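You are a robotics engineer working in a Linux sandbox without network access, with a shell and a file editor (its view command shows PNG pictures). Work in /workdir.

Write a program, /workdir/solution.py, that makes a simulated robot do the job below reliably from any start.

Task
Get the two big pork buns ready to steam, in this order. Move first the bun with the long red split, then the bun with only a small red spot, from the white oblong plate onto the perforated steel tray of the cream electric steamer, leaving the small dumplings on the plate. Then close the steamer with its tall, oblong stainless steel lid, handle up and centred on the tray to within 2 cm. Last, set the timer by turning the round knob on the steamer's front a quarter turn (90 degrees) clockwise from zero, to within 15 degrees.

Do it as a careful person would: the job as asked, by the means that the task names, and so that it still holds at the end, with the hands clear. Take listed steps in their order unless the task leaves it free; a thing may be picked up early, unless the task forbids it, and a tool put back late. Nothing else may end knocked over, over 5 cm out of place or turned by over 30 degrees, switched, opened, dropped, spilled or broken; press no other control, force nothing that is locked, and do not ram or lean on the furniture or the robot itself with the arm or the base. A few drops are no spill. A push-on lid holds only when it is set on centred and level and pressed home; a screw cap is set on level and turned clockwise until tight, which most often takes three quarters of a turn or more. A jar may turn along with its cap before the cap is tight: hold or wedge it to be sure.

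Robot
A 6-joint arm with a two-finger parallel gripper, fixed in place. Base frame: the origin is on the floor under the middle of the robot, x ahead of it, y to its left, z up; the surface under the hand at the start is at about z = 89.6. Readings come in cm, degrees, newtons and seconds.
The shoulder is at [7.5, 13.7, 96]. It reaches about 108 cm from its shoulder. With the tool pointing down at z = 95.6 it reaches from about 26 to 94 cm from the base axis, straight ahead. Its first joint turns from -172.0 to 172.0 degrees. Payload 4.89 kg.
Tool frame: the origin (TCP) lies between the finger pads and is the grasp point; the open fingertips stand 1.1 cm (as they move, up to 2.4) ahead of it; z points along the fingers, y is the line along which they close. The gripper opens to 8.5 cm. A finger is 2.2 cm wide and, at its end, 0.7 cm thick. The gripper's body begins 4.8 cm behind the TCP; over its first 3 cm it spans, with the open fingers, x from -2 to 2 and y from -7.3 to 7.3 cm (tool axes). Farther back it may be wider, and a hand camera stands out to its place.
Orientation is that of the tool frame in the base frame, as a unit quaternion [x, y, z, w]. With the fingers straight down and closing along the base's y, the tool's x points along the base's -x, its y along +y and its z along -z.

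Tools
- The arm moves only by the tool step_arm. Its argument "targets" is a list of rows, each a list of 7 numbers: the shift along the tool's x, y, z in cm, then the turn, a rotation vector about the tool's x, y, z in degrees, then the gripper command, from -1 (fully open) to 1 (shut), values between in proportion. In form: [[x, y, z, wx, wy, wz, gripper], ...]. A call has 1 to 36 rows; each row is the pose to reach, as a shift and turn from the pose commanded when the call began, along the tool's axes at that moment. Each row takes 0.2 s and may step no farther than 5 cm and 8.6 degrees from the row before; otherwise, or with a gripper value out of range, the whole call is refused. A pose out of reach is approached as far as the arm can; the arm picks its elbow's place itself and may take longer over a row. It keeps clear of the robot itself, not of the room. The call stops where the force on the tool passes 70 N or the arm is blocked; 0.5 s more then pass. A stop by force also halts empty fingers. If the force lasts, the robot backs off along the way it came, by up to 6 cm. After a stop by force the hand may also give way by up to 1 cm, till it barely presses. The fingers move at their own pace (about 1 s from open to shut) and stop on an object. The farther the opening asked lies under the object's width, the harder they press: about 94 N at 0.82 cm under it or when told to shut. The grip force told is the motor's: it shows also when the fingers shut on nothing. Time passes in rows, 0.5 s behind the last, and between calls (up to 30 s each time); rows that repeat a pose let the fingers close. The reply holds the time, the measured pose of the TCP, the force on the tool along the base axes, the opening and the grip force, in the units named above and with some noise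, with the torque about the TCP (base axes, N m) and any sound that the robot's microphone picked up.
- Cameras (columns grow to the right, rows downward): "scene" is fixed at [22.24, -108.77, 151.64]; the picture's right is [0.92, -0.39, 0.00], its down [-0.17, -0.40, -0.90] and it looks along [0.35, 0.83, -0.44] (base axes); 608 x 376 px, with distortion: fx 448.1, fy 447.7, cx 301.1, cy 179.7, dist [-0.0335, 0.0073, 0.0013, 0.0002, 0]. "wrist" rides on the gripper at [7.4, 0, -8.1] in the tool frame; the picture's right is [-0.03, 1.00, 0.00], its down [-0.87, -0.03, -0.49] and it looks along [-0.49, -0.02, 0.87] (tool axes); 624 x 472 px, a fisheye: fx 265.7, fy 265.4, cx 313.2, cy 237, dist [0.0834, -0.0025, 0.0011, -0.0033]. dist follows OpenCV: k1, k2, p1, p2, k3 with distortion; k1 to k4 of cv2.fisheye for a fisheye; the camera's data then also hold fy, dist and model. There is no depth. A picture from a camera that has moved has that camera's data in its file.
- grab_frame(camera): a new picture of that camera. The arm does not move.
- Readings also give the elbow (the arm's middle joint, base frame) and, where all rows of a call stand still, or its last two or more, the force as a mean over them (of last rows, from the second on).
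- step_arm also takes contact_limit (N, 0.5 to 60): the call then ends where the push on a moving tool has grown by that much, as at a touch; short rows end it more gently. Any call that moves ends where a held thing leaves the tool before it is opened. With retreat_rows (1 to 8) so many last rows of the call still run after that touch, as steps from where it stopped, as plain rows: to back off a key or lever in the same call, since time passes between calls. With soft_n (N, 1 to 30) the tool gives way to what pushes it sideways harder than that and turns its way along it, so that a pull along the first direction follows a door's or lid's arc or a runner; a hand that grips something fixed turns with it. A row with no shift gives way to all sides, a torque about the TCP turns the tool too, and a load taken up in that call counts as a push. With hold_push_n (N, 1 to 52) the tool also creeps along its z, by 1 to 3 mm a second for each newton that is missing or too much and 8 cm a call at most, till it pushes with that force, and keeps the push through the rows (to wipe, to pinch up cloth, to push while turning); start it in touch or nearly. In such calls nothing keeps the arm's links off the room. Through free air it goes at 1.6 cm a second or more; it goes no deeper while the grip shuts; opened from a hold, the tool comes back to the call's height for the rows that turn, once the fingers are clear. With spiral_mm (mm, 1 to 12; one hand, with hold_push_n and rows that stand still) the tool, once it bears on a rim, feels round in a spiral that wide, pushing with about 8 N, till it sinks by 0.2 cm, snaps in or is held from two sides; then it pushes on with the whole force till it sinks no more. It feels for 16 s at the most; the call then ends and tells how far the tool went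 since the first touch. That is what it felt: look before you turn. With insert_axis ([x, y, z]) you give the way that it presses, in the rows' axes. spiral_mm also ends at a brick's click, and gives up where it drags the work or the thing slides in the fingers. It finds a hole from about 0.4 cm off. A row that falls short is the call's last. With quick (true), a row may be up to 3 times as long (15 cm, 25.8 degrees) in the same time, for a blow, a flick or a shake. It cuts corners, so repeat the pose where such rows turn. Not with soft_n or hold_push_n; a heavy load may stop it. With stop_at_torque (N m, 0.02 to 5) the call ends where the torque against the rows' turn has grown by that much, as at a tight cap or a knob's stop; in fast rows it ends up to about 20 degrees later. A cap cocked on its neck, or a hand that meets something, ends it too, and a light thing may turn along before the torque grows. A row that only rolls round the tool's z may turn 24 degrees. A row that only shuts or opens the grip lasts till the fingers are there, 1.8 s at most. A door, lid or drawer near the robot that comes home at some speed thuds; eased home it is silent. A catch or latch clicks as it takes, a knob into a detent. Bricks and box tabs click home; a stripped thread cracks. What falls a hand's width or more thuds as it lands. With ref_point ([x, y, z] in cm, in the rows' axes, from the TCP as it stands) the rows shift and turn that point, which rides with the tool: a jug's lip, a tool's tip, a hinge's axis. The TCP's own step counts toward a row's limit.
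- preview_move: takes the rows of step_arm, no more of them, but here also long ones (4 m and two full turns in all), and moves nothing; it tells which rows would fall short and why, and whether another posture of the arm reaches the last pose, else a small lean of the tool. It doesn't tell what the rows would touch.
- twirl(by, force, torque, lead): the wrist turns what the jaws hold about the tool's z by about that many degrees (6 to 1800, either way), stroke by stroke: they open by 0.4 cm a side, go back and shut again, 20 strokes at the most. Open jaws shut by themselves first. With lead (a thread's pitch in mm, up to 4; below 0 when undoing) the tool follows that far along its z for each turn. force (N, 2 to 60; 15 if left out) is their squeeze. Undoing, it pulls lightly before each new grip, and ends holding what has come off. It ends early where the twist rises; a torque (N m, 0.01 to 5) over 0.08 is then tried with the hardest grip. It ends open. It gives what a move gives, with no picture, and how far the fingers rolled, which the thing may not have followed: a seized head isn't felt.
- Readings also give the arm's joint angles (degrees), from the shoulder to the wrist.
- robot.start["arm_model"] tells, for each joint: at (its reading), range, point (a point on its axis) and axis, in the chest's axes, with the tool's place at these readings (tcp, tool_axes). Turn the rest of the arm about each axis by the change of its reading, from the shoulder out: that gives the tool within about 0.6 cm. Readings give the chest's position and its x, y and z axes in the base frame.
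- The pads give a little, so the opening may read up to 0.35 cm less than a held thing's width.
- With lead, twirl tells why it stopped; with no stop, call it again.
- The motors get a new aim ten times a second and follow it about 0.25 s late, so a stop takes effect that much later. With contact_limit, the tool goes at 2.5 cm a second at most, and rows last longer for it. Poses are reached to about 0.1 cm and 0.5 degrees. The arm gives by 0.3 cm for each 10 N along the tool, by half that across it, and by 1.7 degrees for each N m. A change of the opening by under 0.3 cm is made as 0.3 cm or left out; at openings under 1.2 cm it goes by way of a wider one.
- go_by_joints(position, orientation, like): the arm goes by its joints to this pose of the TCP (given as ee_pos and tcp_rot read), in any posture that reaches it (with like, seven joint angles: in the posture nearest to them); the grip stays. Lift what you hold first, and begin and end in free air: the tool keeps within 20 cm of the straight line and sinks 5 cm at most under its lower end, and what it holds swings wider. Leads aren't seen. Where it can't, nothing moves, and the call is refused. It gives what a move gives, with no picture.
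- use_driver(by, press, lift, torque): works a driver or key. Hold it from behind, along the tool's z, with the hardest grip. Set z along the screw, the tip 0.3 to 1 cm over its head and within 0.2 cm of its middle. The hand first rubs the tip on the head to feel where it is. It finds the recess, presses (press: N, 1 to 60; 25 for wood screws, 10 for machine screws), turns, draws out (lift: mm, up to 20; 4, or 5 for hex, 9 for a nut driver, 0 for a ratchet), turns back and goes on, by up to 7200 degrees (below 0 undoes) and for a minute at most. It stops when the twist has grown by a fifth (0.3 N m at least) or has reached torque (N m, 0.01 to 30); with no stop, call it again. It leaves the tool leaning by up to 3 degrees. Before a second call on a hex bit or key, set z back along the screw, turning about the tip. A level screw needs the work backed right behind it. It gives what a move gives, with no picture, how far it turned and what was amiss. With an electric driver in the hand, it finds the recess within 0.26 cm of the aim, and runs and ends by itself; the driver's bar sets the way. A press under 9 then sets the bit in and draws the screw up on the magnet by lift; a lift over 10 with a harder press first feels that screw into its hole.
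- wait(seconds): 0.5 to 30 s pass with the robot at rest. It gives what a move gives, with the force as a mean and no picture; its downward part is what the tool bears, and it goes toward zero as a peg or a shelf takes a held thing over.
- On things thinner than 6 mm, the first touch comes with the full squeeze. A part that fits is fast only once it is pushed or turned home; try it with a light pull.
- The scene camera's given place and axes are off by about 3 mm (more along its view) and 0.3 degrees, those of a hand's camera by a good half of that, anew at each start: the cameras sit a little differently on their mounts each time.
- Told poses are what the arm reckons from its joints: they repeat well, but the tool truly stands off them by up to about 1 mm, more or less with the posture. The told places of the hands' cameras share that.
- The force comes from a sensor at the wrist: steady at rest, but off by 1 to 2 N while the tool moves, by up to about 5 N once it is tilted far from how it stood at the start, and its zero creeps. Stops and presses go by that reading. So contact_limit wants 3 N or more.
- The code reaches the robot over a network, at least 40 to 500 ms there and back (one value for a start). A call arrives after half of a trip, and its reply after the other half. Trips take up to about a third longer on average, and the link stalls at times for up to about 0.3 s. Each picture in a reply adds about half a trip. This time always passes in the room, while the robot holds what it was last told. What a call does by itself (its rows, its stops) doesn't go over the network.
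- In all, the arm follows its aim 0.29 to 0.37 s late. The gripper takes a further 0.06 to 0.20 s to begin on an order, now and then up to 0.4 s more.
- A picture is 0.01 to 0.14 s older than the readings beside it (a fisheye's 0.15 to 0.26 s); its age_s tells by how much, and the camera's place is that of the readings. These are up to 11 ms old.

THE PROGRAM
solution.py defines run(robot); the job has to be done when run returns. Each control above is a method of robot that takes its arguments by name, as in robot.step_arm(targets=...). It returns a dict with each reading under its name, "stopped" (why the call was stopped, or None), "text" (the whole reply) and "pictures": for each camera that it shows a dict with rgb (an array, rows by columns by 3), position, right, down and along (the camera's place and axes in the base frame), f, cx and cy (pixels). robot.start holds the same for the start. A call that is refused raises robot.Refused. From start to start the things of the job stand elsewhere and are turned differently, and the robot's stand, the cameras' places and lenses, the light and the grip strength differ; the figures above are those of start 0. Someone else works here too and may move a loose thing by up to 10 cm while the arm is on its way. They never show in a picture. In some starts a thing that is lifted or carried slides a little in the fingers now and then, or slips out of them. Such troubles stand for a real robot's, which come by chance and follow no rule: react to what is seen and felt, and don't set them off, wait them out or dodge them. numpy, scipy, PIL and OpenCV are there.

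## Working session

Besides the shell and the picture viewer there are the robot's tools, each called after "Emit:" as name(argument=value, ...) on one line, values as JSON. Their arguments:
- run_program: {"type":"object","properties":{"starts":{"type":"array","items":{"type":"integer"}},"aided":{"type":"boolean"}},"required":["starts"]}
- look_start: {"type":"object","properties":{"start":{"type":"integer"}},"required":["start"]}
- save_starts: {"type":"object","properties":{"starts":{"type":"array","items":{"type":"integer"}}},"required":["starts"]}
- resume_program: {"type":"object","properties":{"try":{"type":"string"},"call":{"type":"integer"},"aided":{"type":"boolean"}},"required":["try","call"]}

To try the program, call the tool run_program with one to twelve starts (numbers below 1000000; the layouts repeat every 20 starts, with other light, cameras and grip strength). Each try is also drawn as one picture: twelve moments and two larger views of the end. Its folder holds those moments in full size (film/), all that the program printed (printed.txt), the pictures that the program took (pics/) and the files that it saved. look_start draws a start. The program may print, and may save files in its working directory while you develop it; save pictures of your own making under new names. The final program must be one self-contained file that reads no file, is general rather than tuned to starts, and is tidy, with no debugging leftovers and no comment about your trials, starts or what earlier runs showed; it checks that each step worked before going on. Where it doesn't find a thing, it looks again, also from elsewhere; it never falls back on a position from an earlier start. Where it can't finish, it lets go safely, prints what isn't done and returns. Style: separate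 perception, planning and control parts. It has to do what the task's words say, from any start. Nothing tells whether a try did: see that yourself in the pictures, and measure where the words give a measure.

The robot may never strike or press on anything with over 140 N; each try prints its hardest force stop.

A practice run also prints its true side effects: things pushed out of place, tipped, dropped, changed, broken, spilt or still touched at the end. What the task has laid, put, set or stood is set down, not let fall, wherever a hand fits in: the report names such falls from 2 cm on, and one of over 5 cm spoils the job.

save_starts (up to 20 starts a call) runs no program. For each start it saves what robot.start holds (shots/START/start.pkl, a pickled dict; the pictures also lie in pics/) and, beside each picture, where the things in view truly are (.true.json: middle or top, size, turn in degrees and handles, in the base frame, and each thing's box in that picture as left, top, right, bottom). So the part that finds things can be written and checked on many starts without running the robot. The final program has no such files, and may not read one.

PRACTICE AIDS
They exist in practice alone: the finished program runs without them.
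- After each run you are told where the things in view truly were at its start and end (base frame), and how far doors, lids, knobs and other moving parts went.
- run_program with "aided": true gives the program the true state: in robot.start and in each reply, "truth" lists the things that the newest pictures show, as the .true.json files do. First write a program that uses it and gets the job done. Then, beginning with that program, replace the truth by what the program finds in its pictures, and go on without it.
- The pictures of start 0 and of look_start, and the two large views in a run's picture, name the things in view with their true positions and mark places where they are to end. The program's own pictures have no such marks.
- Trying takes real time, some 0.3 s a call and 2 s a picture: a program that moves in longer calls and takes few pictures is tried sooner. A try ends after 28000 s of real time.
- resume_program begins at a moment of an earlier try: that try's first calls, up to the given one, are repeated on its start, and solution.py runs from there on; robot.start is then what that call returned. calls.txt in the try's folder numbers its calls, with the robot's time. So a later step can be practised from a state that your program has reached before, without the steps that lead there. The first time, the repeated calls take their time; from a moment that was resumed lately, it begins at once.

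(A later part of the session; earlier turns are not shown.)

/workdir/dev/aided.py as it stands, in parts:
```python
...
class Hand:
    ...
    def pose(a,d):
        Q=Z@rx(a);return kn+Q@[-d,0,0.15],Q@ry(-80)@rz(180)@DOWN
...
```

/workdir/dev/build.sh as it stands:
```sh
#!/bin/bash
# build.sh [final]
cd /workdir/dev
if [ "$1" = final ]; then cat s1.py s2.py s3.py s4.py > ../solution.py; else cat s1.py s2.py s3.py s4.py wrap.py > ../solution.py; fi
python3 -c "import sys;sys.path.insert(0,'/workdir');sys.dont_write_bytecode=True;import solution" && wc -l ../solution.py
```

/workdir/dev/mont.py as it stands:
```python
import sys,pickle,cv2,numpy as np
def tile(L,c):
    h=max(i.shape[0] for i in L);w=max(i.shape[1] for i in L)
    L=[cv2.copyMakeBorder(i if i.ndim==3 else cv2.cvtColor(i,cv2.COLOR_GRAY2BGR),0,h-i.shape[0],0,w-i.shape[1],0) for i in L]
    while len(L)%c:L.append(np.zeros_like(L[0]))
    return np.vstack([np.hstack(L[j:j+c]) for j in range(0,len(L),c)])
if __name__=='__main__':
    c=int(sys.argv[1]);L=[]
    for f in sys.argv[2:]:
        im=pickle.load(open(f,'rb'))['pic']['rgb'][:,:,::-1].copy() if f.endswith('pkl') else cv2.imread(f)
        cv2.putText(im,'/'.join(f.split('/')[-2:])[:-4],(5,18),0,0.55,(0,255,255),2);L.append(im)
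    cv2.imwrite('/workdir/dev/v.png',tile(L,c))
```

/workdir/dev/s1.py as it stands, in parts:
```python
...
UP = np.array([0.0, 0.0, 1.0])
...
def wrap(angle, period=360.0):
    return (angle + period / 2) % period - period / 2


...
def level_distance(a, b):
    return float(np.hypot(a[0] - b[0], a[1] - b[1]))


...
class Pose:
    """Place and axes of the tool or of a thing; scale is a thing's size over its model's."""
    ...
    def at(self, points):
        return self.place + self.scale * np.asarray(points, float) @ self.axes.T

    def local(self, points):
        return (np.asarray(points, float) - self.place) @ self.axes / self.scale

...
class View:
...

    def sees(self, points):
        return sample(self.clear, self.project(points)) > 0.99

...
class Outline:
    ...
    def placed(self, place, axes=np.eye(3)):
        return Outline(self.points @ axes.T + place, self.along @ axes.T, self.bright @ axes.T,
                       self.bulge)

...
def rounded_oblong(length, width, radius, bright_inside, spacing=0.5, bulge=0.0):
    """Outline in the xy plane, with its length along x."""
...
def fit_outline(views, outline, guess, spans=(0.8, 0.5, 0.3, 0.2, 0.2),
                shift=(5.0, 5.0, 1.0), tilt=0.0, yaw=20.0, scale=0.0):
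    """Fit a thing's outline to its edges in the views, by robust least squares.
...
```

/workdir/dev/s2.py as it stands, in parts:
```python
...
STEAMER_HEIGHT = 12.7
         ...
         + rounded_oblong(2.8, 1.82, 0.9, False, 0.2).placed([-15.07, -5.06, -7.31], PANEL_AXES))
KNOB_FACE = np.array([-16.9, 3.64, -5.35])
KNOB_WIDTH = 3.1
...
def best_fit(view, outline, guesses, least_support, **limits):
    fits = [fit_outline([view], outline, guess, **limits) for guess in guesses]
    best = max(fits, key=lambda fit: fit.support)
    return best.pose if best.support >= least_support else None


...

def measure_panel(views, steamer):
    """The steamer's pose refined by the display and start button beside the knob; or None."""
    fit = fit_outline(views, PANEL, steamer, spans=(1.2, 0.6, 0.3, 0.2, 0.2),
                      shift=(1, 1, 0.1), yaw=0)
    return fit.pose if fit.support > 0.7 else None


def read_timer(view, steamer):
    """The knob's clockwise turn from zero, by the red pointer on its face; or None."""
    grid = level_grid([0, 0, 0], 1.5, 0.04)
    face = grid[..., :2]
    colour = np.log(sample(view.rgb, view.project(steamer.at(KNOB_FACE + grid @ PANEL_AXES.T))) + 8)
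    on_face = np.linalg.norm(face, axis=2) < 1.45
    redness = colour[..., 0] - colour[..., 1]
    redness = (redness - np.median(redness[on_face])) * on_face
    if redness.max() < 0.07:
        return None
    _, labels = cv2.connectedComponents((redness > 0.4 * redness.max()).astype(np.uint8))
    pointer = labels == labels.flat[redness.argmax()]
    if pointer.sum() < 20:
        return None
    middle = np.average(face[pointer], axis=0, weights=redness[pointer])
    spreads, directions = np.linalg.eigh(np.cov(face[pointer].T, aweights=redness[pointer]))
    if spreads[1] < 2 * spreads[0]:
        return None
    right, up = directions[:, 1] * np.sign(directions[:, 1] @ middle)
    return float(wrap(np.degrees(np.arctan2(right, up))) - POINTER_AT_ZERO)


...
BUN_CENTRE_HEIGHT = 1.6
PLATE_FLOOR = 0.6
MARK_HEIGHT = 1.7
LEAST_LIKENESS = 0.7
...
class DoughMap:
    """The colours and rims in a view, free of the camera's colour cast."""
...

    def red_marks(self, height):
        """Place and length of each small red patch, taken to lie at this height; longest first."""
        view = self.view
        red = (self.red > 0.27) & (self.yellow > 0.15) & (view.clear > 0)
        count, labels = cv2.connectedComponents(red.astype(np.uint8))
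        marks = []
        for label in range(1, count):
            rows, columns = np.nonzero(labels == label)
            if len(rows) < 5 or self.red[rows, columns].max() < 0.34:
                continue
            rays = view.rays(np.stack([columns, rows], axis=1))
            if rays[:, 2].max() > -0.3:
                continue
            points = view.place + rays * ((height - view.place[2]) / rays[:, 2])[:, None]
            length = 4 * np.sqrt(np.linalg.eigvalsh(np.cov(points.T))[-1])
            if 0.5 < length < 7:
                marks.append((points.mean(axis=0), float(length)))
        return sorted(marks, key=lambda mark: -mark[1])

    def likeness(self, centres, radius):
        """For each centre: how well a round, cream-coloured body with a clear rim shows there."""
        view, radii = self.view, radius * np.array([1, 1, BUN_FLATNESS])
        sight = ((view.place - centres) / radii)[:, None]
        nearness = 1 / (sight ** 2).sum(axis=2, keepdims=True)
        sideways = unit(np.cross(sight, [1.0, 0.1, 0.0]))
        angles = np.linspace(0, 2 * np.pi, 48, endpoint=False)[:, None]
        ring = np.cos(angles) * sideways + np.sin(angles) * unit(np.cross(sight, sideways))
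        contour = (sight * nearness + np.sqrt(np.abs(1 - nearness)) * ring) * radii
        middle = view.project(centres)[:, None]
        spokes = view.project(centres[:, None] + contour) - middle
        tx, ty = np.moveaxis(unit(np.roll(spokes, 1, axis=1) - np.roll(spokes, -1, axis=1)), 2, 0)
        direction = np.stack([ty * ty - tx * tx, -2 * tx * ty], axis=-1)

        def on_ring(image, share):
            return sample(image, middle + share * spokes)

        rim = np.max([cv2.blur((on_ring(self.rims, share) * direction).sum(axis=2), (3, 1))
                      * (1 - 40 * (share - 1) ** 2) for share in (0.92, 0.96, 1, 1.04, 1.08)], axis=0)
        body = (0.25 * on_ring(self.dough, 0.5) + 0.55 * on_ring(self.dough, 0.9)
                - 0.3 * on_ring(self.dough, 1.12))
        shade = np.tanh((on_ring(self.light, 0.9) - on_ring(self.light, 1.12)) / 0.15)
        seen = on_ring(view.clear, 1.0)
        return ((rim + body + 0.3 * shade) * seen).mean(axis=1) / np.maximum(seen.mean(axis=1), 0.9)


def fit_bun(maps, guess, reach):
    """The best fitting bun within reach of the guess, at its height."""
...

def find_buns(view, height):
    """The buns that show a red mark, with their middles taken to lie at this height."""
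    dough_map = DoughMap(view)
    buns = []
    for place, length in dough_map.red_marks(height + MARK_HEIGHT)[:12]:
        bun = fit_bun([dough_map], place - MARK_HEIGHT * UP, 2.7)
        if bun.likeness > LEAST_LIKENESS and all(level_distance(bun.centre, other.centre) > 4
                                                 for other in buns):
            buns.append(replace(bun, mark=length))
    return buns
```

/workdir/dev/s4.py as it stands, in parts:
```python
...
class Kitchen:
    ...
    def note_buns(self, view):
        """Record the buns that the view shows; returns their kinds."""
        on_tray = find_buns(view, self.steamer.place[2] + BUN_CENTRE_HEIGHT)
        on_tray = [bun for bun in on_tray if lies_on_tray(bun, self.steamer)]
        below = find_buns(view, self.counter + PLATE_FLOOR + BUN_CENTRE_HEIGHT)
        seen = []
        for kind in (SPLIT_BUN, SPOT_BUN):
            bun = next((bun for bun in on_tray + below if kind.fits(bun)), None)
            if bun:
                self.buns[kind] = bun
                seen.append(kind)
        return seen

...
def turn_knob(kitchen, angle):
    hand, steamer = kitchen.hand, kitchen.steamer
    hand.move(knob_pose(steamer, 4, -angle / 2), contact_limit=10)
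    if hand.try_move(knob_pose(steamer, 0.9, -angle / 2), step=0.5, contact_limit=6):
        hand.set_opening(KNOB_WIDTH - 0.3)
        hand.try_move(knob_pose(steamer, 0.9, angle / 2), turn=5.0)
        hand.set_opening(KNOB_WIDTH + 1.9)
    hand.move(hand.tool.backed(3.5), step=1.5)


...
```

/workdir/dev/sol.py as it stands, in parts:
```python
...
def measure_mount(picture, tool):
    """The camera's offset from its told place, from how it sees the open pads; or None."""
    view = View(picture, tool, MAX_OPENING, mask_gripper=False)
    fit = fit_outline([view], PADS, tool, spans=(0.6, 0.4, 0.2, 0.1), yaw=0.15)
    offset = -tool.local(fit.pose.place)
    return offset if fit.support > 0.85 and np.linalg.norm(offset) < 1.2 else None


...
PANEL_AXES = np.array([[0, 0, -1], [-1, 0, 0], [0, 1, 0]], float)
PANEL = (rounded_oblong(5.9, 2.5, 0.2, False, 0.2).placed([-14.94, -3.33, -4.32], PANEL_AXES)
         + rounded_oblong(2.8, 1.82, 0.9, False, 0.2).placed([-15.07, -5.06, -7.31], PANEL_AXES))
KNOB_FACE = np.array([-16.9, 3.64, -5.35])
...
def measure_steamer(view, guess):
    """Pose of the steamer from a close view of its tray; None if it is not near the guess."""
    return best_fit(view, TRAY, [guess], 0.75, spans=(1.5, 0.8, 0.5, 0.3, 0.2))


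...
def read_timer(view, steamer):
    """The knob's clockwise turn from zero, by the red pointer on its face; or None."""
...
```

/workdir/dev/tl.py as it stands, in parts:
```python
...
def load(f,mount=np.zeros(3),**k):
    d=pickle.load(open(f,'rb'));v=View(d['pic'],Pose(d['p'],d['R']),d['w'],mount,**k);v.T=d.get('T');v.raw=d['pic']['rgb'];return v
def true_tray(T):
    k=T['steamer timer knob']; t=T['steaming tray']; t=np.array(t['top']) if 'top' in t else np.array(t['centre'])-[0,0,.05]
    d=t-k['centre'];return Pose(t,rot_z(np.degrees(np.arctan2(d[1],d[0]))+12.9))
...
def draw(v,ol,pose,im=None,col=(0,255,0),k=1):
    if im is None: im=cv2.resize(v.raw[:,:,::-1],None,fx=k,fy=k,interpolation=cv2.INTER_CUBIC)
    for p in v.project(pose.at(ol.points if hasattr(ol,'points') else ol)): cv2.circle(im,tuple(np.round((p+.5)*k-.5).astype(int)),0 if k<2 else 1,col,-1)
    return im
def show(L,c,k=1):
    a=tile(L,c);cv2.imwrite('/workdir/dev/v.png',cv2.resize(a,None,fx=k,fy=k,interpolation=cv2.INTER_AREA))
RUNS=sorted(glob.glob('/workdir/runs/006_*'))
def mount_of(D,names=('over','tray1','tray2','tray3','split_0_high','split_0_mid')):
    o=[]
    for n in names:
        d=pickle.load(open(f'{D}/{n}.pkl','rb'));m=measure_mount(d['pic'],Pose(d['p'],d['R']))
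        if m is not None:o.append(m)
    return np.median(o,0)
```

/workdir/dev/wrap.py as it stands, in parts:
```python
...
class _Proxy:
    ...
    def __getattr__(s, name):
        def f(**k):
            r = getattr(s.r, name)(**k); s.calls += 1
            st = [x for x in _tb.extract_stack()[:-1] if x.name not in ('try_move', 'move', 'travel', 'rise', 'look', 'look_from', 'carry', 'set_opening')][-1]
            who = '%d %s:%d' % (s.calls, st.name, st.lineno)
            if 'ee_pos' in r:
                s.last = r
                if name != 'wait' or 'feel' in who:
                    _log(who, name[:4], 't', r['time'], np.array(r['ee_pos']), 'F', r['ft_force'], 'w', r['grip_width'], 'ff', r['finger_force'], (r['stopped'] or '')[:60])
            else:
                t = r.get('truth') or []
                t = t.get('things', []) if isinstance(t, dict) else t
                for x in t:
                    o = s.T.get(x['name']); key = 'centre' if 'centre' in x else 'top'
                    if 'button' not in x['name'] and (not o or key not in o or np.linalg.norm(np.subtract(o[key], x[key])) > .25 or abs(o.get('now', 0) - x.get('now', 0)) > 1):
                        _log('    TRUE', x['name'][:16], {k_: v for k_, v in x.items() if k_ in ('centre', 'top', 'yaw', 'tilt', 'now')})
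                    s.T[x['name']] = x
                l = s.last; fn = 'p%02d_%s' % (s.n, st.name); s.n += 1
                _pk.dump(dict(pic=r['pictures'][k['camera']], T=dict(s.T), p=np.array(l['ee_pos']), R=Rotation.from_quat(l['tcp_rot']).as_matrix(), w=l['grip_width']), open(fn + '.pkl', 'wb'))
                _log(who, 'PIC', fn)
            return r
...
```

Emit:
run_program(starts=[3,33,42], aided=true)

```text
start 3: the program ran to its end; ended at 241 s after 123 calls; force stops 0; side effects: none; picture: runs/007_start3/film.png
truly, at the start (base frame, cm): split pork bun middle [63.9, -34.7, 91.4]; steaming tray top [82.3, -13.6, 101.8], turned 84.0 degrees; round pork bun middle [69.7, -35.5, 91.2]; stainless steel steamer lid middle [36.7, -71.0, 97.7], turned -7.0 degrees; steamer timer knob middle [66.9, -8.2, 96.4], turned to 0.0 degrees (shut 0.0, open 270.0); start button middle [66.7, -17.0, 94.6], slid to -0.0 (shut 0.0, open 0.2); keep-warm button middle [67.1, -13.5, 94.6], slid to -0.0 (shut 0.0, open 0.2)
truly, at the end (base frame, cm): split pork bun middle [85.0, -14.0, 103.4]; stainless steel steamer lid middle [82.4, -13.6, 109.4], turned 84.0 degrees; steamer timer knob middle [66.9, -8.2, 96.4], turned to 89.6 degrees (shut 0.0, open 270.0); keep-warm button middle [67.1, -13.5, 94.6], slid to -0.0 (shut 0.0, open 0.2); start button middle [66.7, -17.0, 94.6], slid to -0.0 (shut 0.0, open 0.2); steaming tray middle [82.3, -13.6, 101.8], turned 84.0 degrees; food steamer middle [82.2, -13.6, 95.3], turned -97.0 degrees; top left unit drawer middle [56.0, -22.7, 76.1], slid to 0.0 (shut 0.0, open 47.5); blue-striped tea towel middle [85.1, -13.4, 89.2], its own corners [[62.7, 3.4, 89.2], [62.8, 2.8, 89.3], [110.6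, -2.0, 89.3], [110.5, -1.8, 89.2]], 51% lying open; left browning dial middle [76.3, -36.0, 99.9], turned to 48.0 degrees (shut 0.0, open 240.0); shumai dumpling middle [65.8, -40.2, 90.8]; left reheat button middle [76.9, -35.1, 94.3], slid to -0.0 (shut 0.0, open 0.2); oblong dumpling plate middle [66.7, -39.8, 90.2], turned -94.0 degrees; shumai dumpling middle [63.3, -42.1, 90.8]; baking paper middle [66.2, -42.0, 89.8], its own corners [[61.5, -33.9, 90.0], [60.5, -49.2, 90.2], [71.0, -50.2, 89.9], [72.1, -34.6, 89.7]], 100% lying open; shumai dumpling middle [69.7, -41.0, 90.7]
truly, parts that move: steamer timer knob turns from 0 (shut) to 270 (open) degrees: 0 at the start, 0 to 89.6 on the way, 89.6 at the end; start button slides from 0 (shut) to 2 (open) mm: -0 at the start, -0 to -0 on the way, -0 at the end; keep-warm button slides from 0 (shut) to 2 (open) mm: -0 at the start, -0 to -0 on the way, -0 at the end; left browning dial turns from 0 (shut) to 240 (open) degrees: 48 at the start, 48 to 48 on the way, 48 at the end; left reheat button slides from 0 (shut) to 2 (open) mm: -0 at the start, -0 to -0 on the way, -0 at the end; left toaster lever slides from 0 (shut) to 64 (open) mm: -0 at the start, -0 to -0 on the way, -0 at the end; left frozen button slides from 0 (shut) to 2 (open) mm: -0 at the start, -0 to -0 on the way, -0 at the end; left stop button slides from 0 (shut) to 2 (open) mm: -0 at the start, -0 to -0 on the way, -0 at the end
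Done: move the bun with the long split onto the tray
Done: move the bun with the small spot onto the tray
Done: close the steamer
Done: set the timer

start 33: the program ran to its end; ended at 217 s after 115 calls; force stops 0; side effects: none; picture: runs/007_start33/film.png
truly, at the start (base frame, cm): split pork bun middle [70.6, -20.9, 92.8]; steaming tray top [84.9, 3.2, 103.3], turned 94.0 degrees; round pork bun middle [76.4, -20.6, 92.7]; stainless steel steamer lid middle [51.2, -23.8, 99.1], turned -6.0 degrees; steamer timer knob middle [68.8, 5.8, 97.9], turned to 0.0 degrees (shut 0.0, open 270.0)
truly, at the end (base frame, cm): stainless steel steamer lid middle [85.1, 2.9, 110.8], turned 94.0 degrees; steamer timer knob middle [69.0, 5.3, 97.8], turned to 90.2 degrees (shut 0.0, open 270.0); keep-warm button middle [70.2, 0.1, 96.0], slid to -0.0 (shut 0.0, open 0.2); start button middle [70.5, -3.4, 96.0], slid to -0.0 (shut 0.0, open 0.2); food steamer middle [85.1, 2.9, 96.8], turned -86.0 degrees; top left unit drawer middle [60.7, -10.4, 77.5], slid to 0.0 (shut 0.0, open 47.5); left browning dial middle [83.1, -20.0, 101.3], turned to 48.0 degrees (shut 0.0, open 240.0); blue-striped tea towel middle [87.8, 3.7, 90.7], its own corners [[62.7, 16.0, 90.6], [63.0, 15.3, 90.8], [110.7, 19.6, 90.7], [110.5, 19.9, 90.6]], 51% lying open; left reheat button middle [83.5, -18.9, 95.7], slid to -0.0 (shut 0.0, open 0.2); shumai dumpling middle [73.5, -25.9, 92.3]; oblong dumpling plate middle [74.3, -25.4, 91.7], turned -84.0 degrees; shumai dumpling middle [71.3, -28.2, 92.3]; baking paper middle [74.2, -27.6, 91.2], its own corners [[68.1, -20.5, 91.3], [69.9, -35.9, 91.7], [80.3, -34.8, 91.5], [78.6, -19.3, 91.2]], 100% lying open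; shumai dumpling middle [77.4, -26.0, 92.1]; left frozen button middle [83.9, -22.1, 95.7], slid to -0.0 (shut 0.0, open 0.2); shumai dumpling middle [74.5, -29.2, 92.4]
truly, parts that move: steamer timer knob turns from 0 (shut) to 270 (open) degrees: 0 at the start, 0 to 93.5 on the way, 90.2 at the end; start button slides from 0 (shut) to 2 (open) mm: -0 at the start, -0 to -0 on the way, -0 at the end; keep-warm button slides from 0 (shut) to 2 (open) mm: -0 at the start, -0 to -0 on the way, -0 at the end; left browning dial turns from 0 (shut) to 240 (open) degrees: 48 at the start, 48 to 48 on the way, 48 at the end; left reheat button slides from 0 (shut) to 2 (open) mm: -0 at the start, -0 to -0 on the way, -0 at the end; left frozen button slides from 0 (shut) to 2 (open) mm: -0 at the start, -0 to -0 on the way, -0 at the end; left toaster lever slides from 0 (shut) to 64 (open) mm: -0 at the start, -0 to -0 on the way, -0 at the end; left stop button slides from 0 (shut) to 2 (open) mm: -0 at the start, -0 to -0 on the way, -0 at the end
Done: move the bun with the long split onto the tray
Done: move the bun with the small spot onto the tray
Done: close the steamer
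Done: set the timer

start 42: the program ran to its end; ended at 205 s after 115 calls; force stops 0; side effects: none; picture: runs/007_start42/film.png
truly, at the start (base frame, cm): split pork bun middle [73.2, -34.2, 91.7]; steaming tray top [90.5, -12.3, 102.1], turned 86.0 degrees; round pork bun middle [79.0, -34.7, 91.5]; stainless steel steamer lid middle [49.3, -66.1, 98.0], turned -5.0 degrees; steamer timer knob middle [74.9, -7.6, 96.7], turned to 0.0 degrees (shut 0.0, open 270.0)
truly, at the end (base frame, cm): stainless steel steamer lid middle [90.7, -13.4, 109.7], turned 85.0 degrees; steamer timer knob middle [75.1, -8.5, 96.6], turned to 93.5 degrees (shut 0.0, open 270.0); keep-warm button middle [75.5, -13.8, 94.8], slid to -0.0 (shut 0.0, open 0.2); food steamer middle [90.6, -13.4, 95.6], turned -95.0 degrees; left browning dial middle [85.7, -34.9, 100.1], turned to 48.0 degrees (shut 0.0, open 240.0); blue-striped tea towel middle [93.7, -11.9, 89.5], its own corners [[70.7, 3.8, 89.4], [70.9, 3.1, 89.6], [118.2, 0.7, 89.5], [118.0, 0.9, 89.4]], 50% lying open; shumai dumpling middle [75.4, -39.6, 91.1]; left reheat button middle [86.3, -34.0, 94.5], slid to -0.0 (shut 0.0, open 0.2); oblong dumpling plate middle [76.3, -39.2, 90.5], turned -91.0 degrees; shumai dumpling middle [72.9, -41.6, 91.1]; baking paper middle [75.9, -41.4, 90.0], its own corners [[70.7, -33.5, 90.2], [70.5, -49.1, 90.4], [81.1, -49.2, 89.9], [81.3, -33.7, 90.0]], 100% lying open; shumai dumpling middle [79.2, -40.3, 91.0]; left frozen button middle [86.2, -37.2, 94.5], slid to -0.0 (shut 0.0, open 0.2); shumai dumpling middle [76.0, -43.0, 91.2]; shumai dumpling middle [72.7, -45.7, 91.1]; left stop button middle [86.2, -40.4, 94.5], slid to -0.0 (shut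 0.0, open 0.2)
truly, parts that move: steamer timer knob turns from 0 (shut) to 270 (open) degrees: 0 at the start, 0 to 93.7 on the way, 93.5 at the end; keep-warm button slides from 0 (shut) to 2 (open) mm: -0 at the start, -0 to -0 on the way, -0 at the end; start button slides from 0 (shut) to 2 (open) mm: -0 at the start, -0 to -0 on the way, -0 at the end; left browning dial turns from 0 (shut) to 240 (open) degrees: 48 at the start, 48 to 48 on the way, 48 at the end; left reheat button slides from 0 (shut) to 2 (open) mm: -0 at the start, -0 to -0 on the way, -0 at the end; left toaster lever slides from 0 (shut) to 64 (open) mm: -0 at the start, -0 to -0 on the way, -0 at the end; left frozen button slides from 0 (shut) to 2 (open) mm: -0 at the start, -0 to -0 on the way, -0 at the end; left stop button slides from 0 (shut) to 2 (open) mm: -0 at the start, -0 to -0 on the way, -0 at the end
Done: move the bun with the long split onto the tray
Done: move the bun with the small spot onto the tray
Done: close the steamer
Done: set the timer
```

```bash
cd /workdir; cut -c1-170 runs/007_start42/log.txt | grep -v PIC | sed 's/ step / /' | tail -n 85
```

```text
64 look_at_tray:855 t 107.0 [ 86.53 -11.95 120.1 ] F [-0.7, -0.2, -0.9] w 7.0 ff 0.1 
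65 look_at_tray:855 t 108.3 [ 86.53 -11.95 120.1 ] F [-1.2, -0.3, -0.8] w 8.51 ff 0.0 
    TRUE round pork bun {'centre': [85.7, -12.0, 103.6]}
    TRUE steaming tray {'centre': [90.5, -12.3, 102.1], 'yaw': 86.0, 'tilt': 0}
    track_steamer P([ 90.46 -12.26 102.1 ] y-3.8 t0.0) s1.00
    find_buns [B([ 93.23 -12.48 103.7 ] r3.15 l1.27 m2.7) B([ 85.52 -12.14 103.7 ] r2.98 l1.23 m1.1)] 
    find_buns [B([100.4  -14.06  91.6 ] r2.98 l0.76 m4.3) B([ 92.48 -13.16  91.6 ] r2.86 l1.02 m1.7)] 
68 lid_from_above:985 t 114.1 [ 49.72 -62.82 113.45] F [0.1, 1.0, -0.9] w 8.51 ff 0.1 
69 lid_from_above:985 t 115.5 [ 49.65 -62.63 112.93] F [-0.4, 0.5, -1.0] w 8.51 ff 0.1 
    TRUE steaming tray {'top': [90.5, -12.3, 102.1], 'yaw': 86.0}
    TRUE dutch oven {'centre': [79.3, -71.7, 98.5], 'yaw': -55.0, 'tilt': 0}
    TRUE shumai dumpling {'centre': [72.7, -45.7, 91.1]}
    TRUE shumai dumpling {'centre': [75.4, -39.6, 91.1]}
    measure_lid P([ 49.26 -66.08  89.36] y-94.9 t0.4) s0.93
72 pick_lid:1006 t 118.3 [ 49.41 -64.26 109.86] F [-0.6, 0.4, -0.7] w 8.51 ff 0.0 
    TRUE shumai dumpling {'centre': [72.9, -41.6, 91.1]}
    TRUE shumai dumpling {'centre': [75.4, -39.6, 91.1]}
    measure_lid P([ 49.23 -66.09  89.36] y-94.9 t0.2) s0.89
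75 pick_lid:1008 t 121.2 [ 49.41 -64.25 109.81] F [-0.9, 0.6, -0.4] w 5.99 ff 0.1 
76 pick_lid:1009 t 124.0 [ 49.26 -66.19 105.83] F [-0.1, 0.8, -1.0] w 5.99 ff 0.0 
    TRUE shumai dumpling {'centre': [72.9, -41.6, 91.1]}
    TRUE shumai dumpling {'centre': [75.4, -39.6, 91.1]}
    measure_lid P([ 49.28 -66.12  89.32] y-94.8 t0.3) s0.86
79 pick_lid:1010 t 127.4 [ 49.26 -66.2  105.85] F [-0.5, 0.8, -0.2] w 2.21 ff 59.0 
80 place_lid:1035 t 129.2 [ 49.26 -66.18 107.75] F [-0.4, 0.5, -14.6] w 2.21 ff 58.6 
81 place_lid:1037 t 132.1 [ 49.25 -66.15 124.62] F [-0.5, 0.3, -15.1] w 2.21 ff 58.7 
82 place_lid:1040 t 137.9 [ 58.53 -10.05 124.48] F [-1.0, -0.2, -14.2] w 2.21 ff 58.9 
    TRUE stainless steel  {'centre': [58.2, -10.1, 116.6], 'yaw': 86.0, 'tilt': 1}
    TRUE steaming tray {'centre': [90.5, -12.3, 102.1], 'yaw': 86.0, 'tilt': 0}
    track_steamer P([ 90.46 -12.26 102.1 ] y-3.8 t0.0) s0.89
85 place_lid:1043 t 143.6 [ 88.68 -12.11 124.63] F [-1.4, 0.3, -14.3] w 2.21 ff 58.8 
    TRUE steaming tray {'top': [90.5, -12.3, 102.1], 'yaw': 86.0}
    TRUE stainless steel  {'centre': [88.3, -12.1, 116.7], 'yaw': 86.0, 'tilt': 2}
    TRUE steaming tray {'centre': [90.5, -12.3, 102.1], 'yaw': 86.0, 'tilt': 0}
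    TRUE right toaster le {'centre': [96.4, -48.3, 101.2], 'now': -0.0}
    TRUE potted plant {'centre': [130.0, -8.2, 130.2], 'yaw': -93.0, 'tilt': 0}
    measure_held_lid P([ 88.06 -12.17 108.25] y-3.8 t2.7) s0.91
88 place_lid:1047 t 147.9 [ 90.27 -12.19 121.59] F [-1.8, 0.1, -14.3] w 2.21 ff 58.7 
    TRUE steaming tray {'top': [90.5, -12.3, 102.1], 'yaw': 86.0}
    TRUE stainless steel  {'centre': [90.3, -12.2, 113.6], 'yaw': 86.0, 'tilt': 1}
    TRUE steaming tray {'centre': [90.5, -12.3, 102.1], 'yaw': 86.0, 'tilt': 0}
    measure_held_lid P([ 90.23 -12.28 105.16] y-3.8 t0.7) s0.84
91 place_lid:1050 t 151.3 [ 90.66 -12.19 120.02] F [-1.5, 0.4, -13.6] w 2.21 ff 58.7 
92 place_lid:1051 t 154.4 [ 90.65 -12.26 117.56] F [-2.1, 0.4, -11.2] w 2.21 ff 59.2 stopped in row 12: the force on the tool changed by as much 
93 lower_and_let_go:1061 t 155.6 [ 90.68 -12.28 117.55] F [-1.1, 0.1, -11.7] w 2.21 ff 58.6 stopped in row 2: the force on the tool changed by as much a
94 release_lid:1018 t 158.5 [ 90.68 -12.27 117.49] F [-1.4, -0.2, -0.7] w 7.03 ff 0.1 
95 release_lid:1019 t 160.2 [ 87.99 -12.08 122.95] F [-1.2, 0.0, -0.2] w 7.03 ff 0.1 
96 lid_from_above:985 t 161.8 [ 86.13 -11.95 124.17] F [-1.7, 0.5, -0.7] w 7.03 ff 0.1 
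97 lid_from_above:985 t 163.1 [ 86.13 -11.95 124.18] F [-1.6, 0.2, -1.1] w 8.51 ff 0.2 
    TRUE steaming tray {'top': [90.5, -12.3, 102.1], 'yaw': 86.0}
    TRUE stainless steel  {'centre': [90.6, -12.3, 109.7], 'yaw': 86.0, 'tilt': 0}
    TRUE steaming tray {'centre': [90.5, -12.3, 102.1], 'yaw': 86.0, 'tilt': 0}
    TRUE shumai dumpling {'centre': [79.2, -40.3, 91.0]}
    TRUE steamer plug {'centre': [121.5, -7.1, 97.1], 'yaw': -93.0, 'tilt': 90}
    measure_lid P([ 90.6  -12.34 101.06] y-3.8 t0.6) s0.89
100 set_timer:1101 t 168.0 [ 58.53 -10.24 124.08] F [-0.3, -0.4, -0.1] w 8.51 ff 0.1 
101 set_timer:1102 t 169.8 [ 58.54 -10.24 124.08] F [0.0, -0.3, 0.1] w 5.04 ff 0.0 
102 flip_wrist:799 go_b t 173.6 [ 60.85  -6.69 110.9 ] F [-2.1, 0.5, -0.8] w 5.04 ff 0.1 
103 timer_reading:1079 t 181.2 [69.32 -7.13 96.85] F [-3.1, 0.5, -1.1] w 5.04 ff 0.1 
    TRUE steaming tray {'top': [90.5, -12.3, 102.1], 'yaw': 86.0}
    TRUE steaming tray {'centre': [90.5, -12.3, 102.1], 'yaw': 86.0, 'tilt': 0}
    TRUE shumai dumpling {'centre': [75.4, -39.6, 91.1]}
    TRUE shumai dumpling {'centre': [79.2, -40.3, 91.0]}
    measure_panel P([ 91.32 -12.88 101.53] y-3.8 t0.0) s0.87
    read_timer -4.36 
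106 turn_knob:1091 t 184.8 [70.68 -7.73 96.34] F [-2.9, 0.4, -1.2] w 5.04 ff 0.1 
107 turn_knob:1092 t 187.4 [73.62 -7.94 96.21] F [-6.5, 0.4, -0.9] w 5.04 ff 0.2 
108 turn_knob:1093 t 189.3 [73.51 -7.9  96.18] F [-11.0, 1.5, -0.6] w 3.44 ff 57.2 
109 turn_knob:1094 t 194.3 [73.72 -8.02 96.21] F [-14.2, 5.9, -0.5] w 3.44 ff 57.0 
110 turn_knob:1095 t 196.7 [73.67 -8.   96.25] F [-2.4, 0.3, -0.9] w 5.01 ff 0.2 
111 turn_knob:1096 t 198.4 [70.66 -8.52 96.74] F [-2.6, -0.2, -0.6] w 5.01 ff 0.0 
112 timer_reading:1079 t 200.8 [70.16 -7.82 96.36] F [-2.5, -0.2, -1.1] w 5.01 ff 0.0 
    TRUE split pork bun {'centre': [93.4, -13.7, 103.7]}
    TRUE steaming tray {'top': [90.7, -13.5, 102.1], 'yaw': 85.0}
    TRUE round pork bun {'centre': [85.9, -13.1, 103.5]}
    TRUE stainless steel  {'centre': [90.7, -13.4, 109.7], 'yaw': 85.0, 'tilt': 0}
    TRUE steamer timer kn {'centre': [75.1, -8.5, 96.6], 'now': 93.5}
    TRUE food steamer {'centre': [90.6, -13.4, 95.6], 'yaw': -95.0, 'tilt': 0}
    TRUE steaming tray {'centre': [90.7, -13.5, 102.1], 'yaw': 85.0, 'tilt': 0}
    TRUE blue-striped tea {'centre': [93.7, -11.9, 89.5]}
    TRUE shumai dumpling {'centre': [75.4, -39.6, 91.1]}
    TRUE shumai dumpling {'centre': [79.2, -40.3, 91.0]}
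    measure_panel P([ 91.59 -13.93 101.4 ] y-3.8 t0.0) s0.88
    read_timer 95.97 
115 set_timer:1110 t 204.9 [ 61.    -8.19 108.14] F [-2.2, 0.1, -1.1] w 5.01 ff 0.1 
```

View /workdir/runs/007_start42/film.png

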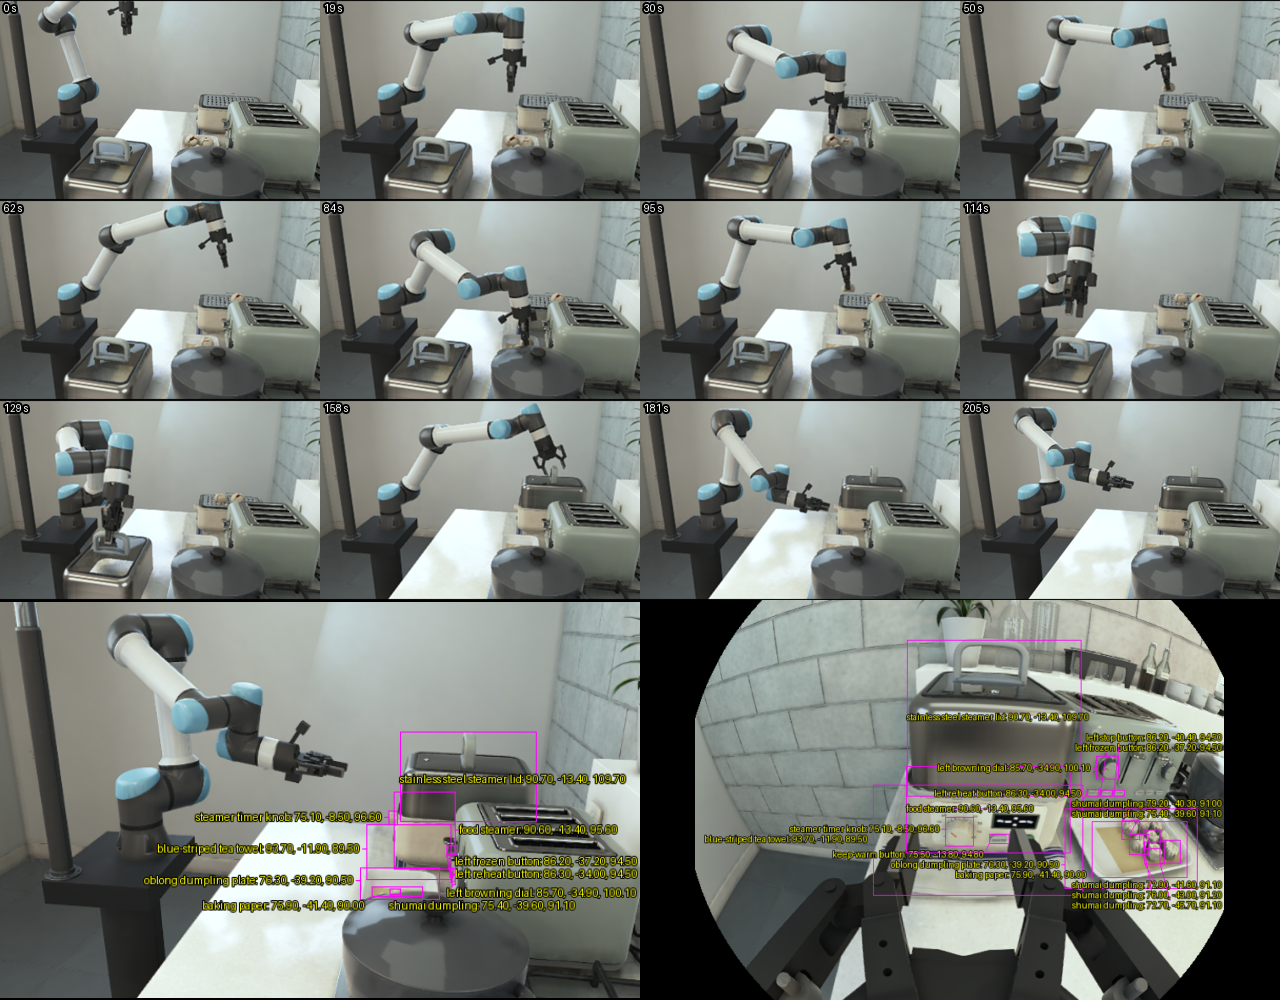

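```bash
cd /workdir/dev; cat >> tl.py <<'E'
def pk(D,pat): return sorted(glob.glob(f'{D}/p*{pat}*.pkl'))
def mount2(D):
    o=[]
    for f in pk(D,''):
        d=pickle.load(open(f,'rb'))
        if d['w']>8.4:
            m=measure_mount(d['pic'],Pose(d['p'],d['R']))
            if m is not None:o.append(m)
        if len(o)==7:break
    return np.median(o,0) if o else np.zeros(3)
E
cat > t17.py <<'E'
from tl import *
S=[(D,mount_of(D),f'{D}/tray1.pkl',f'{D}/k5.pkl') for D in RUNS]+[(D,mount2(D),pk(D,'locate_steamer')[-1],pk(D,'timer')[0]) for D in sorted(glob.glob('/workdir/runs/007*'))]
L=[]
for D,m,a,b in S:
    v=load(a,m);T=true_tray(v.T);s=measure_steamer(v,T)
    v=load(b,m);k=np.array(v.T['steamer timer knob']['centre']);K=KNOB_FACE+[1,0,0]
    f=fit_outline([v], PANEL, s, spans=(1.2, 0.6, 0.3, 0.2, 0.2),shift=(1, 1, 0), yaw=0)
    print(D[-7:],m,s.at(K)-k,f.pose.at(K)-k,'%.2f'%f.support,read_timer(v,s),read_timer(v,f.pose))
    im=draw(v,PANEL,f.pose,k=2);im=draw(v,rounded_oblong(3.1,3.1,1.55,True,.3).placed(KNOB_FACE,PANEL_AXES),f.pose,im,k=2);L.append(im[380:640,500:960])
show(L,3)
E
python3 t17.py
```

```text
start10 [-0.14  0.06  0.44] [0.07 0.02 0.19] [-0.08  0.02  0.19] 0.99 -0.8048528049088475 -2.461248870821379
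start11 [ 0.12 -0.08 -0.07] [-0.09 -0.01  0.06] [-0.16  0.07  0.06] 1.00 -0.35419410981143074 -0.2862208261837509
start17 [ 0.15 -0.09 -0.27] [-0.12  0.02  0.13] [-0.08  0.03  0.13] 1.00 -0.9270433148216171 -0.8203312533792939
start19 [ 0.03  0.11 -0.28] [-0.05  0.03  0.05] [0.08 0.14 0.05] 1.00 -0.07999372594107967 -1.2528631498358607
_start2 [ 0.12 -0.22 -0.35] [-0.04 -0.06 -0.04] [ 0.2  -0.16 -0.04] 0.90 -1.1153225046324167 0.9269616302124462
_start5 [-0.03  0.21  0.05] [0.02 0.09 0.26] [-0.07  0.02  0.26] 0.99 0.6651535264799691 -0.14069323608401874
_start3 [-0.11 -0.07 -0.07] [-0.18 -0.23  0.17] [-0.07 -0.24  0.17] 0.98 -0.710784373119111 -0.7374398281359902
start33 [-0.12 -0.2  -0.21] [-0.09  0.    0.15] [ 0.15 -0.09  0.15] 1.00 -1.3140341040871135 -0.23140782813035798
start42 [ 0.08 -0.21  0.05] [-0.07  0.03  0.08] [ 0.07 -0.05  0.08] 1.00 -1.1224838218305422 -0.2882665429404483
```

View /workdir/dev/v.png

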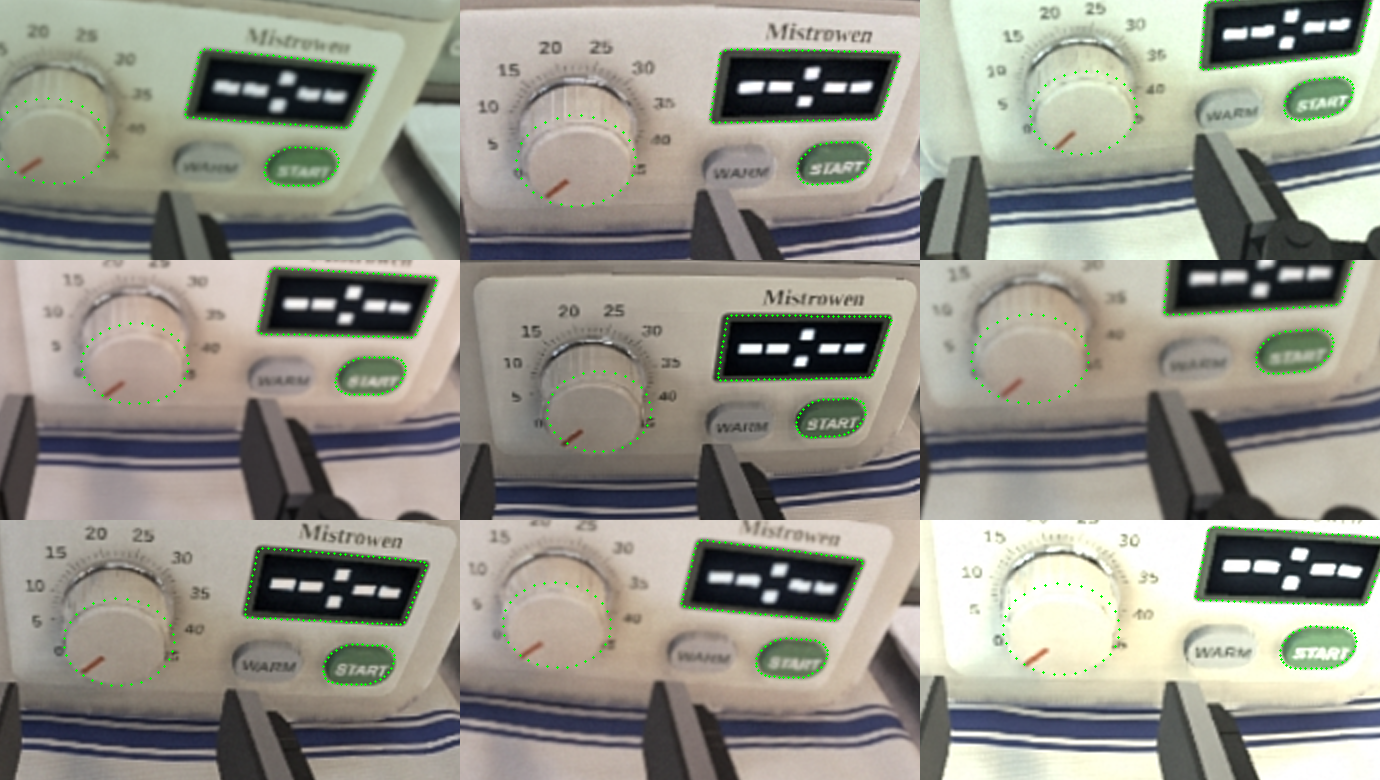

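```bash
cd /workdir/dev; python3 - <<'E'
s=open('s2.py').read()
a=s.index('def measure_panel');b=s.index('def read_timer')
s=s[:a]+'''def measure_panel(view, steamer):
    """The steamer's pose refined by the display and start button beside the knob; or None."""
    return best_fit(view, PANEL, [steamer], 0.7, spans=(1.2, 0.6, 0.3, 0.2, 0.2),
                    shift=(1, 1, 0), yaw=0)


'''+s[b:]
s=s.replace('3.64, -5.35]','3.64, -5.45]')
s=s[:s.index('def find_buns')]+'''def resting_height(steamer, place):
    """The height of the middle of a bun that lies at this place: on the tray, or on the plate."""
    x, y, _ = steamer.local(place)
    support = 0 if abs(x) < 15 and abs(y) < 11 else PLATE_FLOOR - STEAMER_HEIGHT
    return steamer.place[2] + support + BUN_CENTRE_HEIGHT


def find_buns(view, steamer):
    """The buns that show a red mark; those with the longest marks first."""
    dough_map = DoughMap(view)
    marks = []
    for rays in dough_map.red_marks():
        on_tray = view.ray_ends(rays, steamer.place[2] + BUN_CENTRE_HEIGHT + MARK_HEIGHT)
        points = view.ray_ends(rays, resting_height(steamer, on_tray.mean(axis=0)) + MARK_HEIGHT)
        length = float(4 * np.sqrt(np.linalg.eigvalsh(np.cov(points.T))[-1]))
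        if 0.5 < length < 7:
            marks.append((length, points.mean(axis=0)))
    buns = []
    for length, place in sorted(marks, key=lambda mark: -mark[0])[:12]:
        bun = fit_bun([dough_map], place - MARK_HEIGHT * UP, 2.7)
        if bun.likeness > LEAST_LIKENESS and all(level_distance(bun.centre, other.centre) > 4
                                                 for other in buns):
            buns.append(replace(bun, mark=length))
    return buns


'''
a=s.index('    def red_marks');b=s.index('    def likeness')
s=s[:a]+'''    def red_marks(self):
        """For each red patch below the camera, the sight lines of its pixels."""
        red = (self.red > 0.27) & (self.yellow > 0.15) & (self.view.clear > 0)
        count, labels = cv2.connectedComponents(red.astype(np.uint8))
        for label in range(1, count):
            rows, columns = np.nonzero(labels == label)
            if len(rows) >= 5 and self.red[rows, columns].max() > 0.34:
                rays = self.view.rays(np.stack([columns, rows], axis=1))
                if rays[:, 2].max() < -0.3:
                    yield rays

'''+s[b:]
open('s2.py','w').write(s)
s=open('s1.py').read()
s=s.replace('''    def sees(self''','''    def ray_ends(self, rays, height):
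        return self.place + rays * ((height - self.place[2]) / rays[:, 2])[:, None]

    def sees(self''')
open('s1.py','w').write(s)
s=open('s4.py').read()
a=s.index('        on_tray = find_buns');b=s.index('        seen = []')
s=s[:a]+'        buns = find_buns(view, self.steamer)\n'+s[b:]
s=s.replace('in on_tray + below if','in buns if').replace('steamer, 0.9,','steamer, 1.0,')
open('s4.py','w').write(s)
s=open('wrap.py').read()
s=s.replace("if 'button' not in x['name'] and (not o or key not in o or np.linalg.norm(np.subtract(o[key], x[key]))","if any(w in x['name'] for w in ('bun', 'steel st', 'tray', 'timer', 'plate')) and (not o or np.linalg.norm(np.subtract(o.get('centre', o.get('top')), x[key]))")
open('wrap.py','w').write(s)
E
./build.sh
cut -c1-150 ../runs/007_start33/log.txt | grep -v -E "PIC|shumai|tray \{|mount" | sed 's/ step / /' | head -n 62 | grep -v -E "TRUE (left|right|dutch|potted|top|blue|baking|four|toas)"
```

```text
1191 ../solution.py
1 locate_steamer:862 t 3.2 [ 65.94  -3.55 127.58] F [0.6, 0.0, 0.5] w 8.51 ff 0.1 
    TRUE split pork bun {'centre': [70.6, -20.9, 92.8]}
    TRUE round pork bun {'centre': [76.4, -20.6, 92.7]}
    TRUE stainless steel  {'centre': [51.2, -23.8, 99.1], 'yaw': -6.0, 'tilt': 0}
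    TRUE steamer timer kn {'centre': [68.8, 5.8, 97.9], 'now': 0.0}
    TRUE food steamer {'centre': [84.9, 3.2, 96.8], 'yaw': -86.0, 'tilt': 0}
    TRUE oblong dumpling  {'centre': [74.3, -25.4, 91.7], 'yaw': -84.0, 'tilt': 0}
    find_steamer P([ 84.71   3.09 103.22] y3.5 t0.0) s0.98
4 locate_steamer:865 t 7.0 [ 80.7    2.9  121.29] F [0.1, -0.1, 0.3] w 8.51 ff 0.1 
    TRUE steamer cord {'centre': [106.8, 7.5, 91.5]}
    measure_steamer P([ 84.82   3.14 103.31] y3.5 t0.0) s1.00
7 locate_lid:875 t 12.6 [ 54.64 -45.98 128.74] F [0.1, 0.3, 0.8] w 8.51 ff 0.1 
    find_lid P([ 51.14 -23.81  90.68] y-96.5 t0.8) s0.94
10 locate_bun:909 t 17.2 [ 70.09 -28.06 122.61] F [0.2, -0.5, 0.2] w 8.51 ff 0.0 
    find_buns [B([ 67.37 -22.25 104.91] r3.09 l1.04 m1.7) B([ 71.42 -21.32 104.91] r3.09 l0.90 m0.5)] 
    find_buns [B([ 70.62 -21.05  92.81] r3.12 l1.37 m2.5) B([ 77.05 -21.74  92.81] r2.98 l1.13 m0.8)] 
13 sees_bun_closely:900 t 20.8 [ 69.37 -16.75 114.82] F [0.4, -0.6, 0.0] w 8.51 ff 0.1 
    find_buns [B([ 67.3  -18.28 104.91] r3.09 l1.12 m1.3)] 
    find_buns [B([ 70.61 -21.05  92.81] r3.03 l1.44 m2.3) B([ 76.42 -20.81  92.81] r2.88 l1.19 m0.9)] 
16 sees_bun_closely:900 t 23.9 [ 69.3  -16.87 114.78] F [0.3, -0.5, 0.0] w 8.51 ff 0.0 
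    find_buns [B([ 67.36 -18.25 104.91] r3.10 l1.09 m1.3)] 
    find_buns [B([ 70.64 -21.04  92.81] r3.04 l1.44 m2.2) B([ 76.39 -20.86  92.81] r2.90 l1.18 m0.9)] 
19 pick_bun:937 t 27.2 [ 73.14 -20.82 114.64] F [-0.3, -0.1, 0.1] w 8.51 ff 0.1 
20 pick_bun:937 t 29.2 [ 73.07 -20.87 105.79] F [-0.1, -0.5, 0.2] w 8.51 ff 0.1 
21 pick_bun:938 t 32.9 [ 71.8  -21.01  99.4 ] F [0.2, 0.2, -0.1] w 8.51 ff 0.1 
    fit_bun B([ 70.73 -20.9   92.81] r3.13 l1.35 m0.0) 
24 pick_bun:941 t 36.0 [ 71.79 -21.    99.4 ] F [0.1, 0.1, 0.2] w 7.24 ff 0.1 
25 pick_bun:942 t 38.1 [ 71.31 -20.84  96.94] F [-0.1, -0.2, 0.3] w 7.24 ff 0.0 
26 pick_bun:943 t 41.1 [ 70.75 -20.89  94.03] F [-0.3, 0.0, 0.0] w 7.24 ff 0.1 
    fit_bun B([ 70.78 -21.01  92.81] r3.08 l1.37 m0.0) 
29 pick_bun:944 t 48.6 [ 70.75 -20.89  94.04] F [-0.4, 0.0, 0.6] w 4.45 ff 1.4 
30 pick_bun:945 t 50.7 [ 71.55 -20.83  97.89] F [-0.1, -0.1, -0.9] w 4.45 ff 1.1 
31 place_bun:957 t 53.3 [ 74.28 -20.63 110.82] F [0.1, -0.2, -0.3] w 4.45 ff 0.8 
32 place_bun:957 t 57.1 [ 73.86   2.48 110.71] F [0.4, -0.3, 0.1] w 4.45 ff 0.5 
33 feels_something:813 wait t 58.3 [ 73.87   2.46 110.7 ] F [0.3, -0.1, 0.0] w 4.45 ff 1.1 
34 place_bun:957 t 60.9 [ 87.32   3.33 108.53] F [0.4, -0.1, -0.1] w 4.45 ff 0.7 
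35 place_bun:960 t 63.9 [ 87.33   3.31 106.04] F [0.9, 0.2, 1.8] w 4.45 ff 0.8 
36 place_bun:961 t 65.8 [ 87.34   3.32 106.05] F [-0.1, -0.4, 0.2] w 7.56 ff 0.0 
37 place_bun:963 t 67.6 [ 86.1    3.21 111.91] F [0.4, 0.0, 0.1] w 7.56 ff 0.0 
38 look_at_tray:855 t 69.0 [ 86.1    3.21 114.58] F [0.5, -0.1, 0.3] w 7.56 ff 0.1 
39 look_at_tray:855 t 70.9 [ 80.86   2.85 121.37] F [0.6, -0.5, 0.5] w 7.56 ff 0.1 
40 look_at_tray:855 t 72.3 [ 80.86   2.86 121.37] F [0.9, -0.4, 0.3] w 8.51 ff 0.0 
    TRUE split pork bun {'centre': [87.9, 3.3, 104.9]}
    track_steamer P([ 84.82   3.14 103.31] y3.5 t0.0) s0.99
    find_buns [B([ 87.74   3.41 104.91] r3.15 l1.55 m2.7) B([ 74.86 -10.88 104.91] r3.10 l1.17 m0.5)] 
    find_buns [B([95.44  3.87 92.81] r3.14 l1.08 m4.3) B([ 76.33 -20.53  92.81] r2.88 l1.42 m0.8)] 
43 sees_bun_closely:900 t 76.3 [ 74.88 -16.25 114.82] F [0.4, 0.3, 0.3] w 8.51 ff 0.0 
    find_buns [] 
    find_buns [B([ 76.23 -20.67  92.81] r2.92 l1.29 m0.9)] 
46 pick_bun:937 t 79.6 [ 73.75 -20.86 114.62] F [0.5, -0.2, 0.2] w 8.51 ff 0.0 
47 pick_bun:937 t 81.6 [ 73.8  -20.88 105.75] F [0.4, -0.4, 0.8] w 8.51 ff 0.1 
48 pick_bun:938 t 85.3 [ 75.05 -20.7   99.32] F [0.1, 0.2, 0.6] w 8.51 ff 0.1 
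    fit_bun B([ 76.18 -20.93  92.81] r2.98 l1.19 m0.0) 
51 pick_bun:941 t 88.5 [ 75.05 -20.7   99.33] F [0.4, 0.2, 0.4] w 6.71 ff 0.1 
52 pick_bun:942 t 90.5 [ 75.59 -20.98  96.99] F [0.8, 0.0, 0.8] w 6.71 ff 0.0 
```

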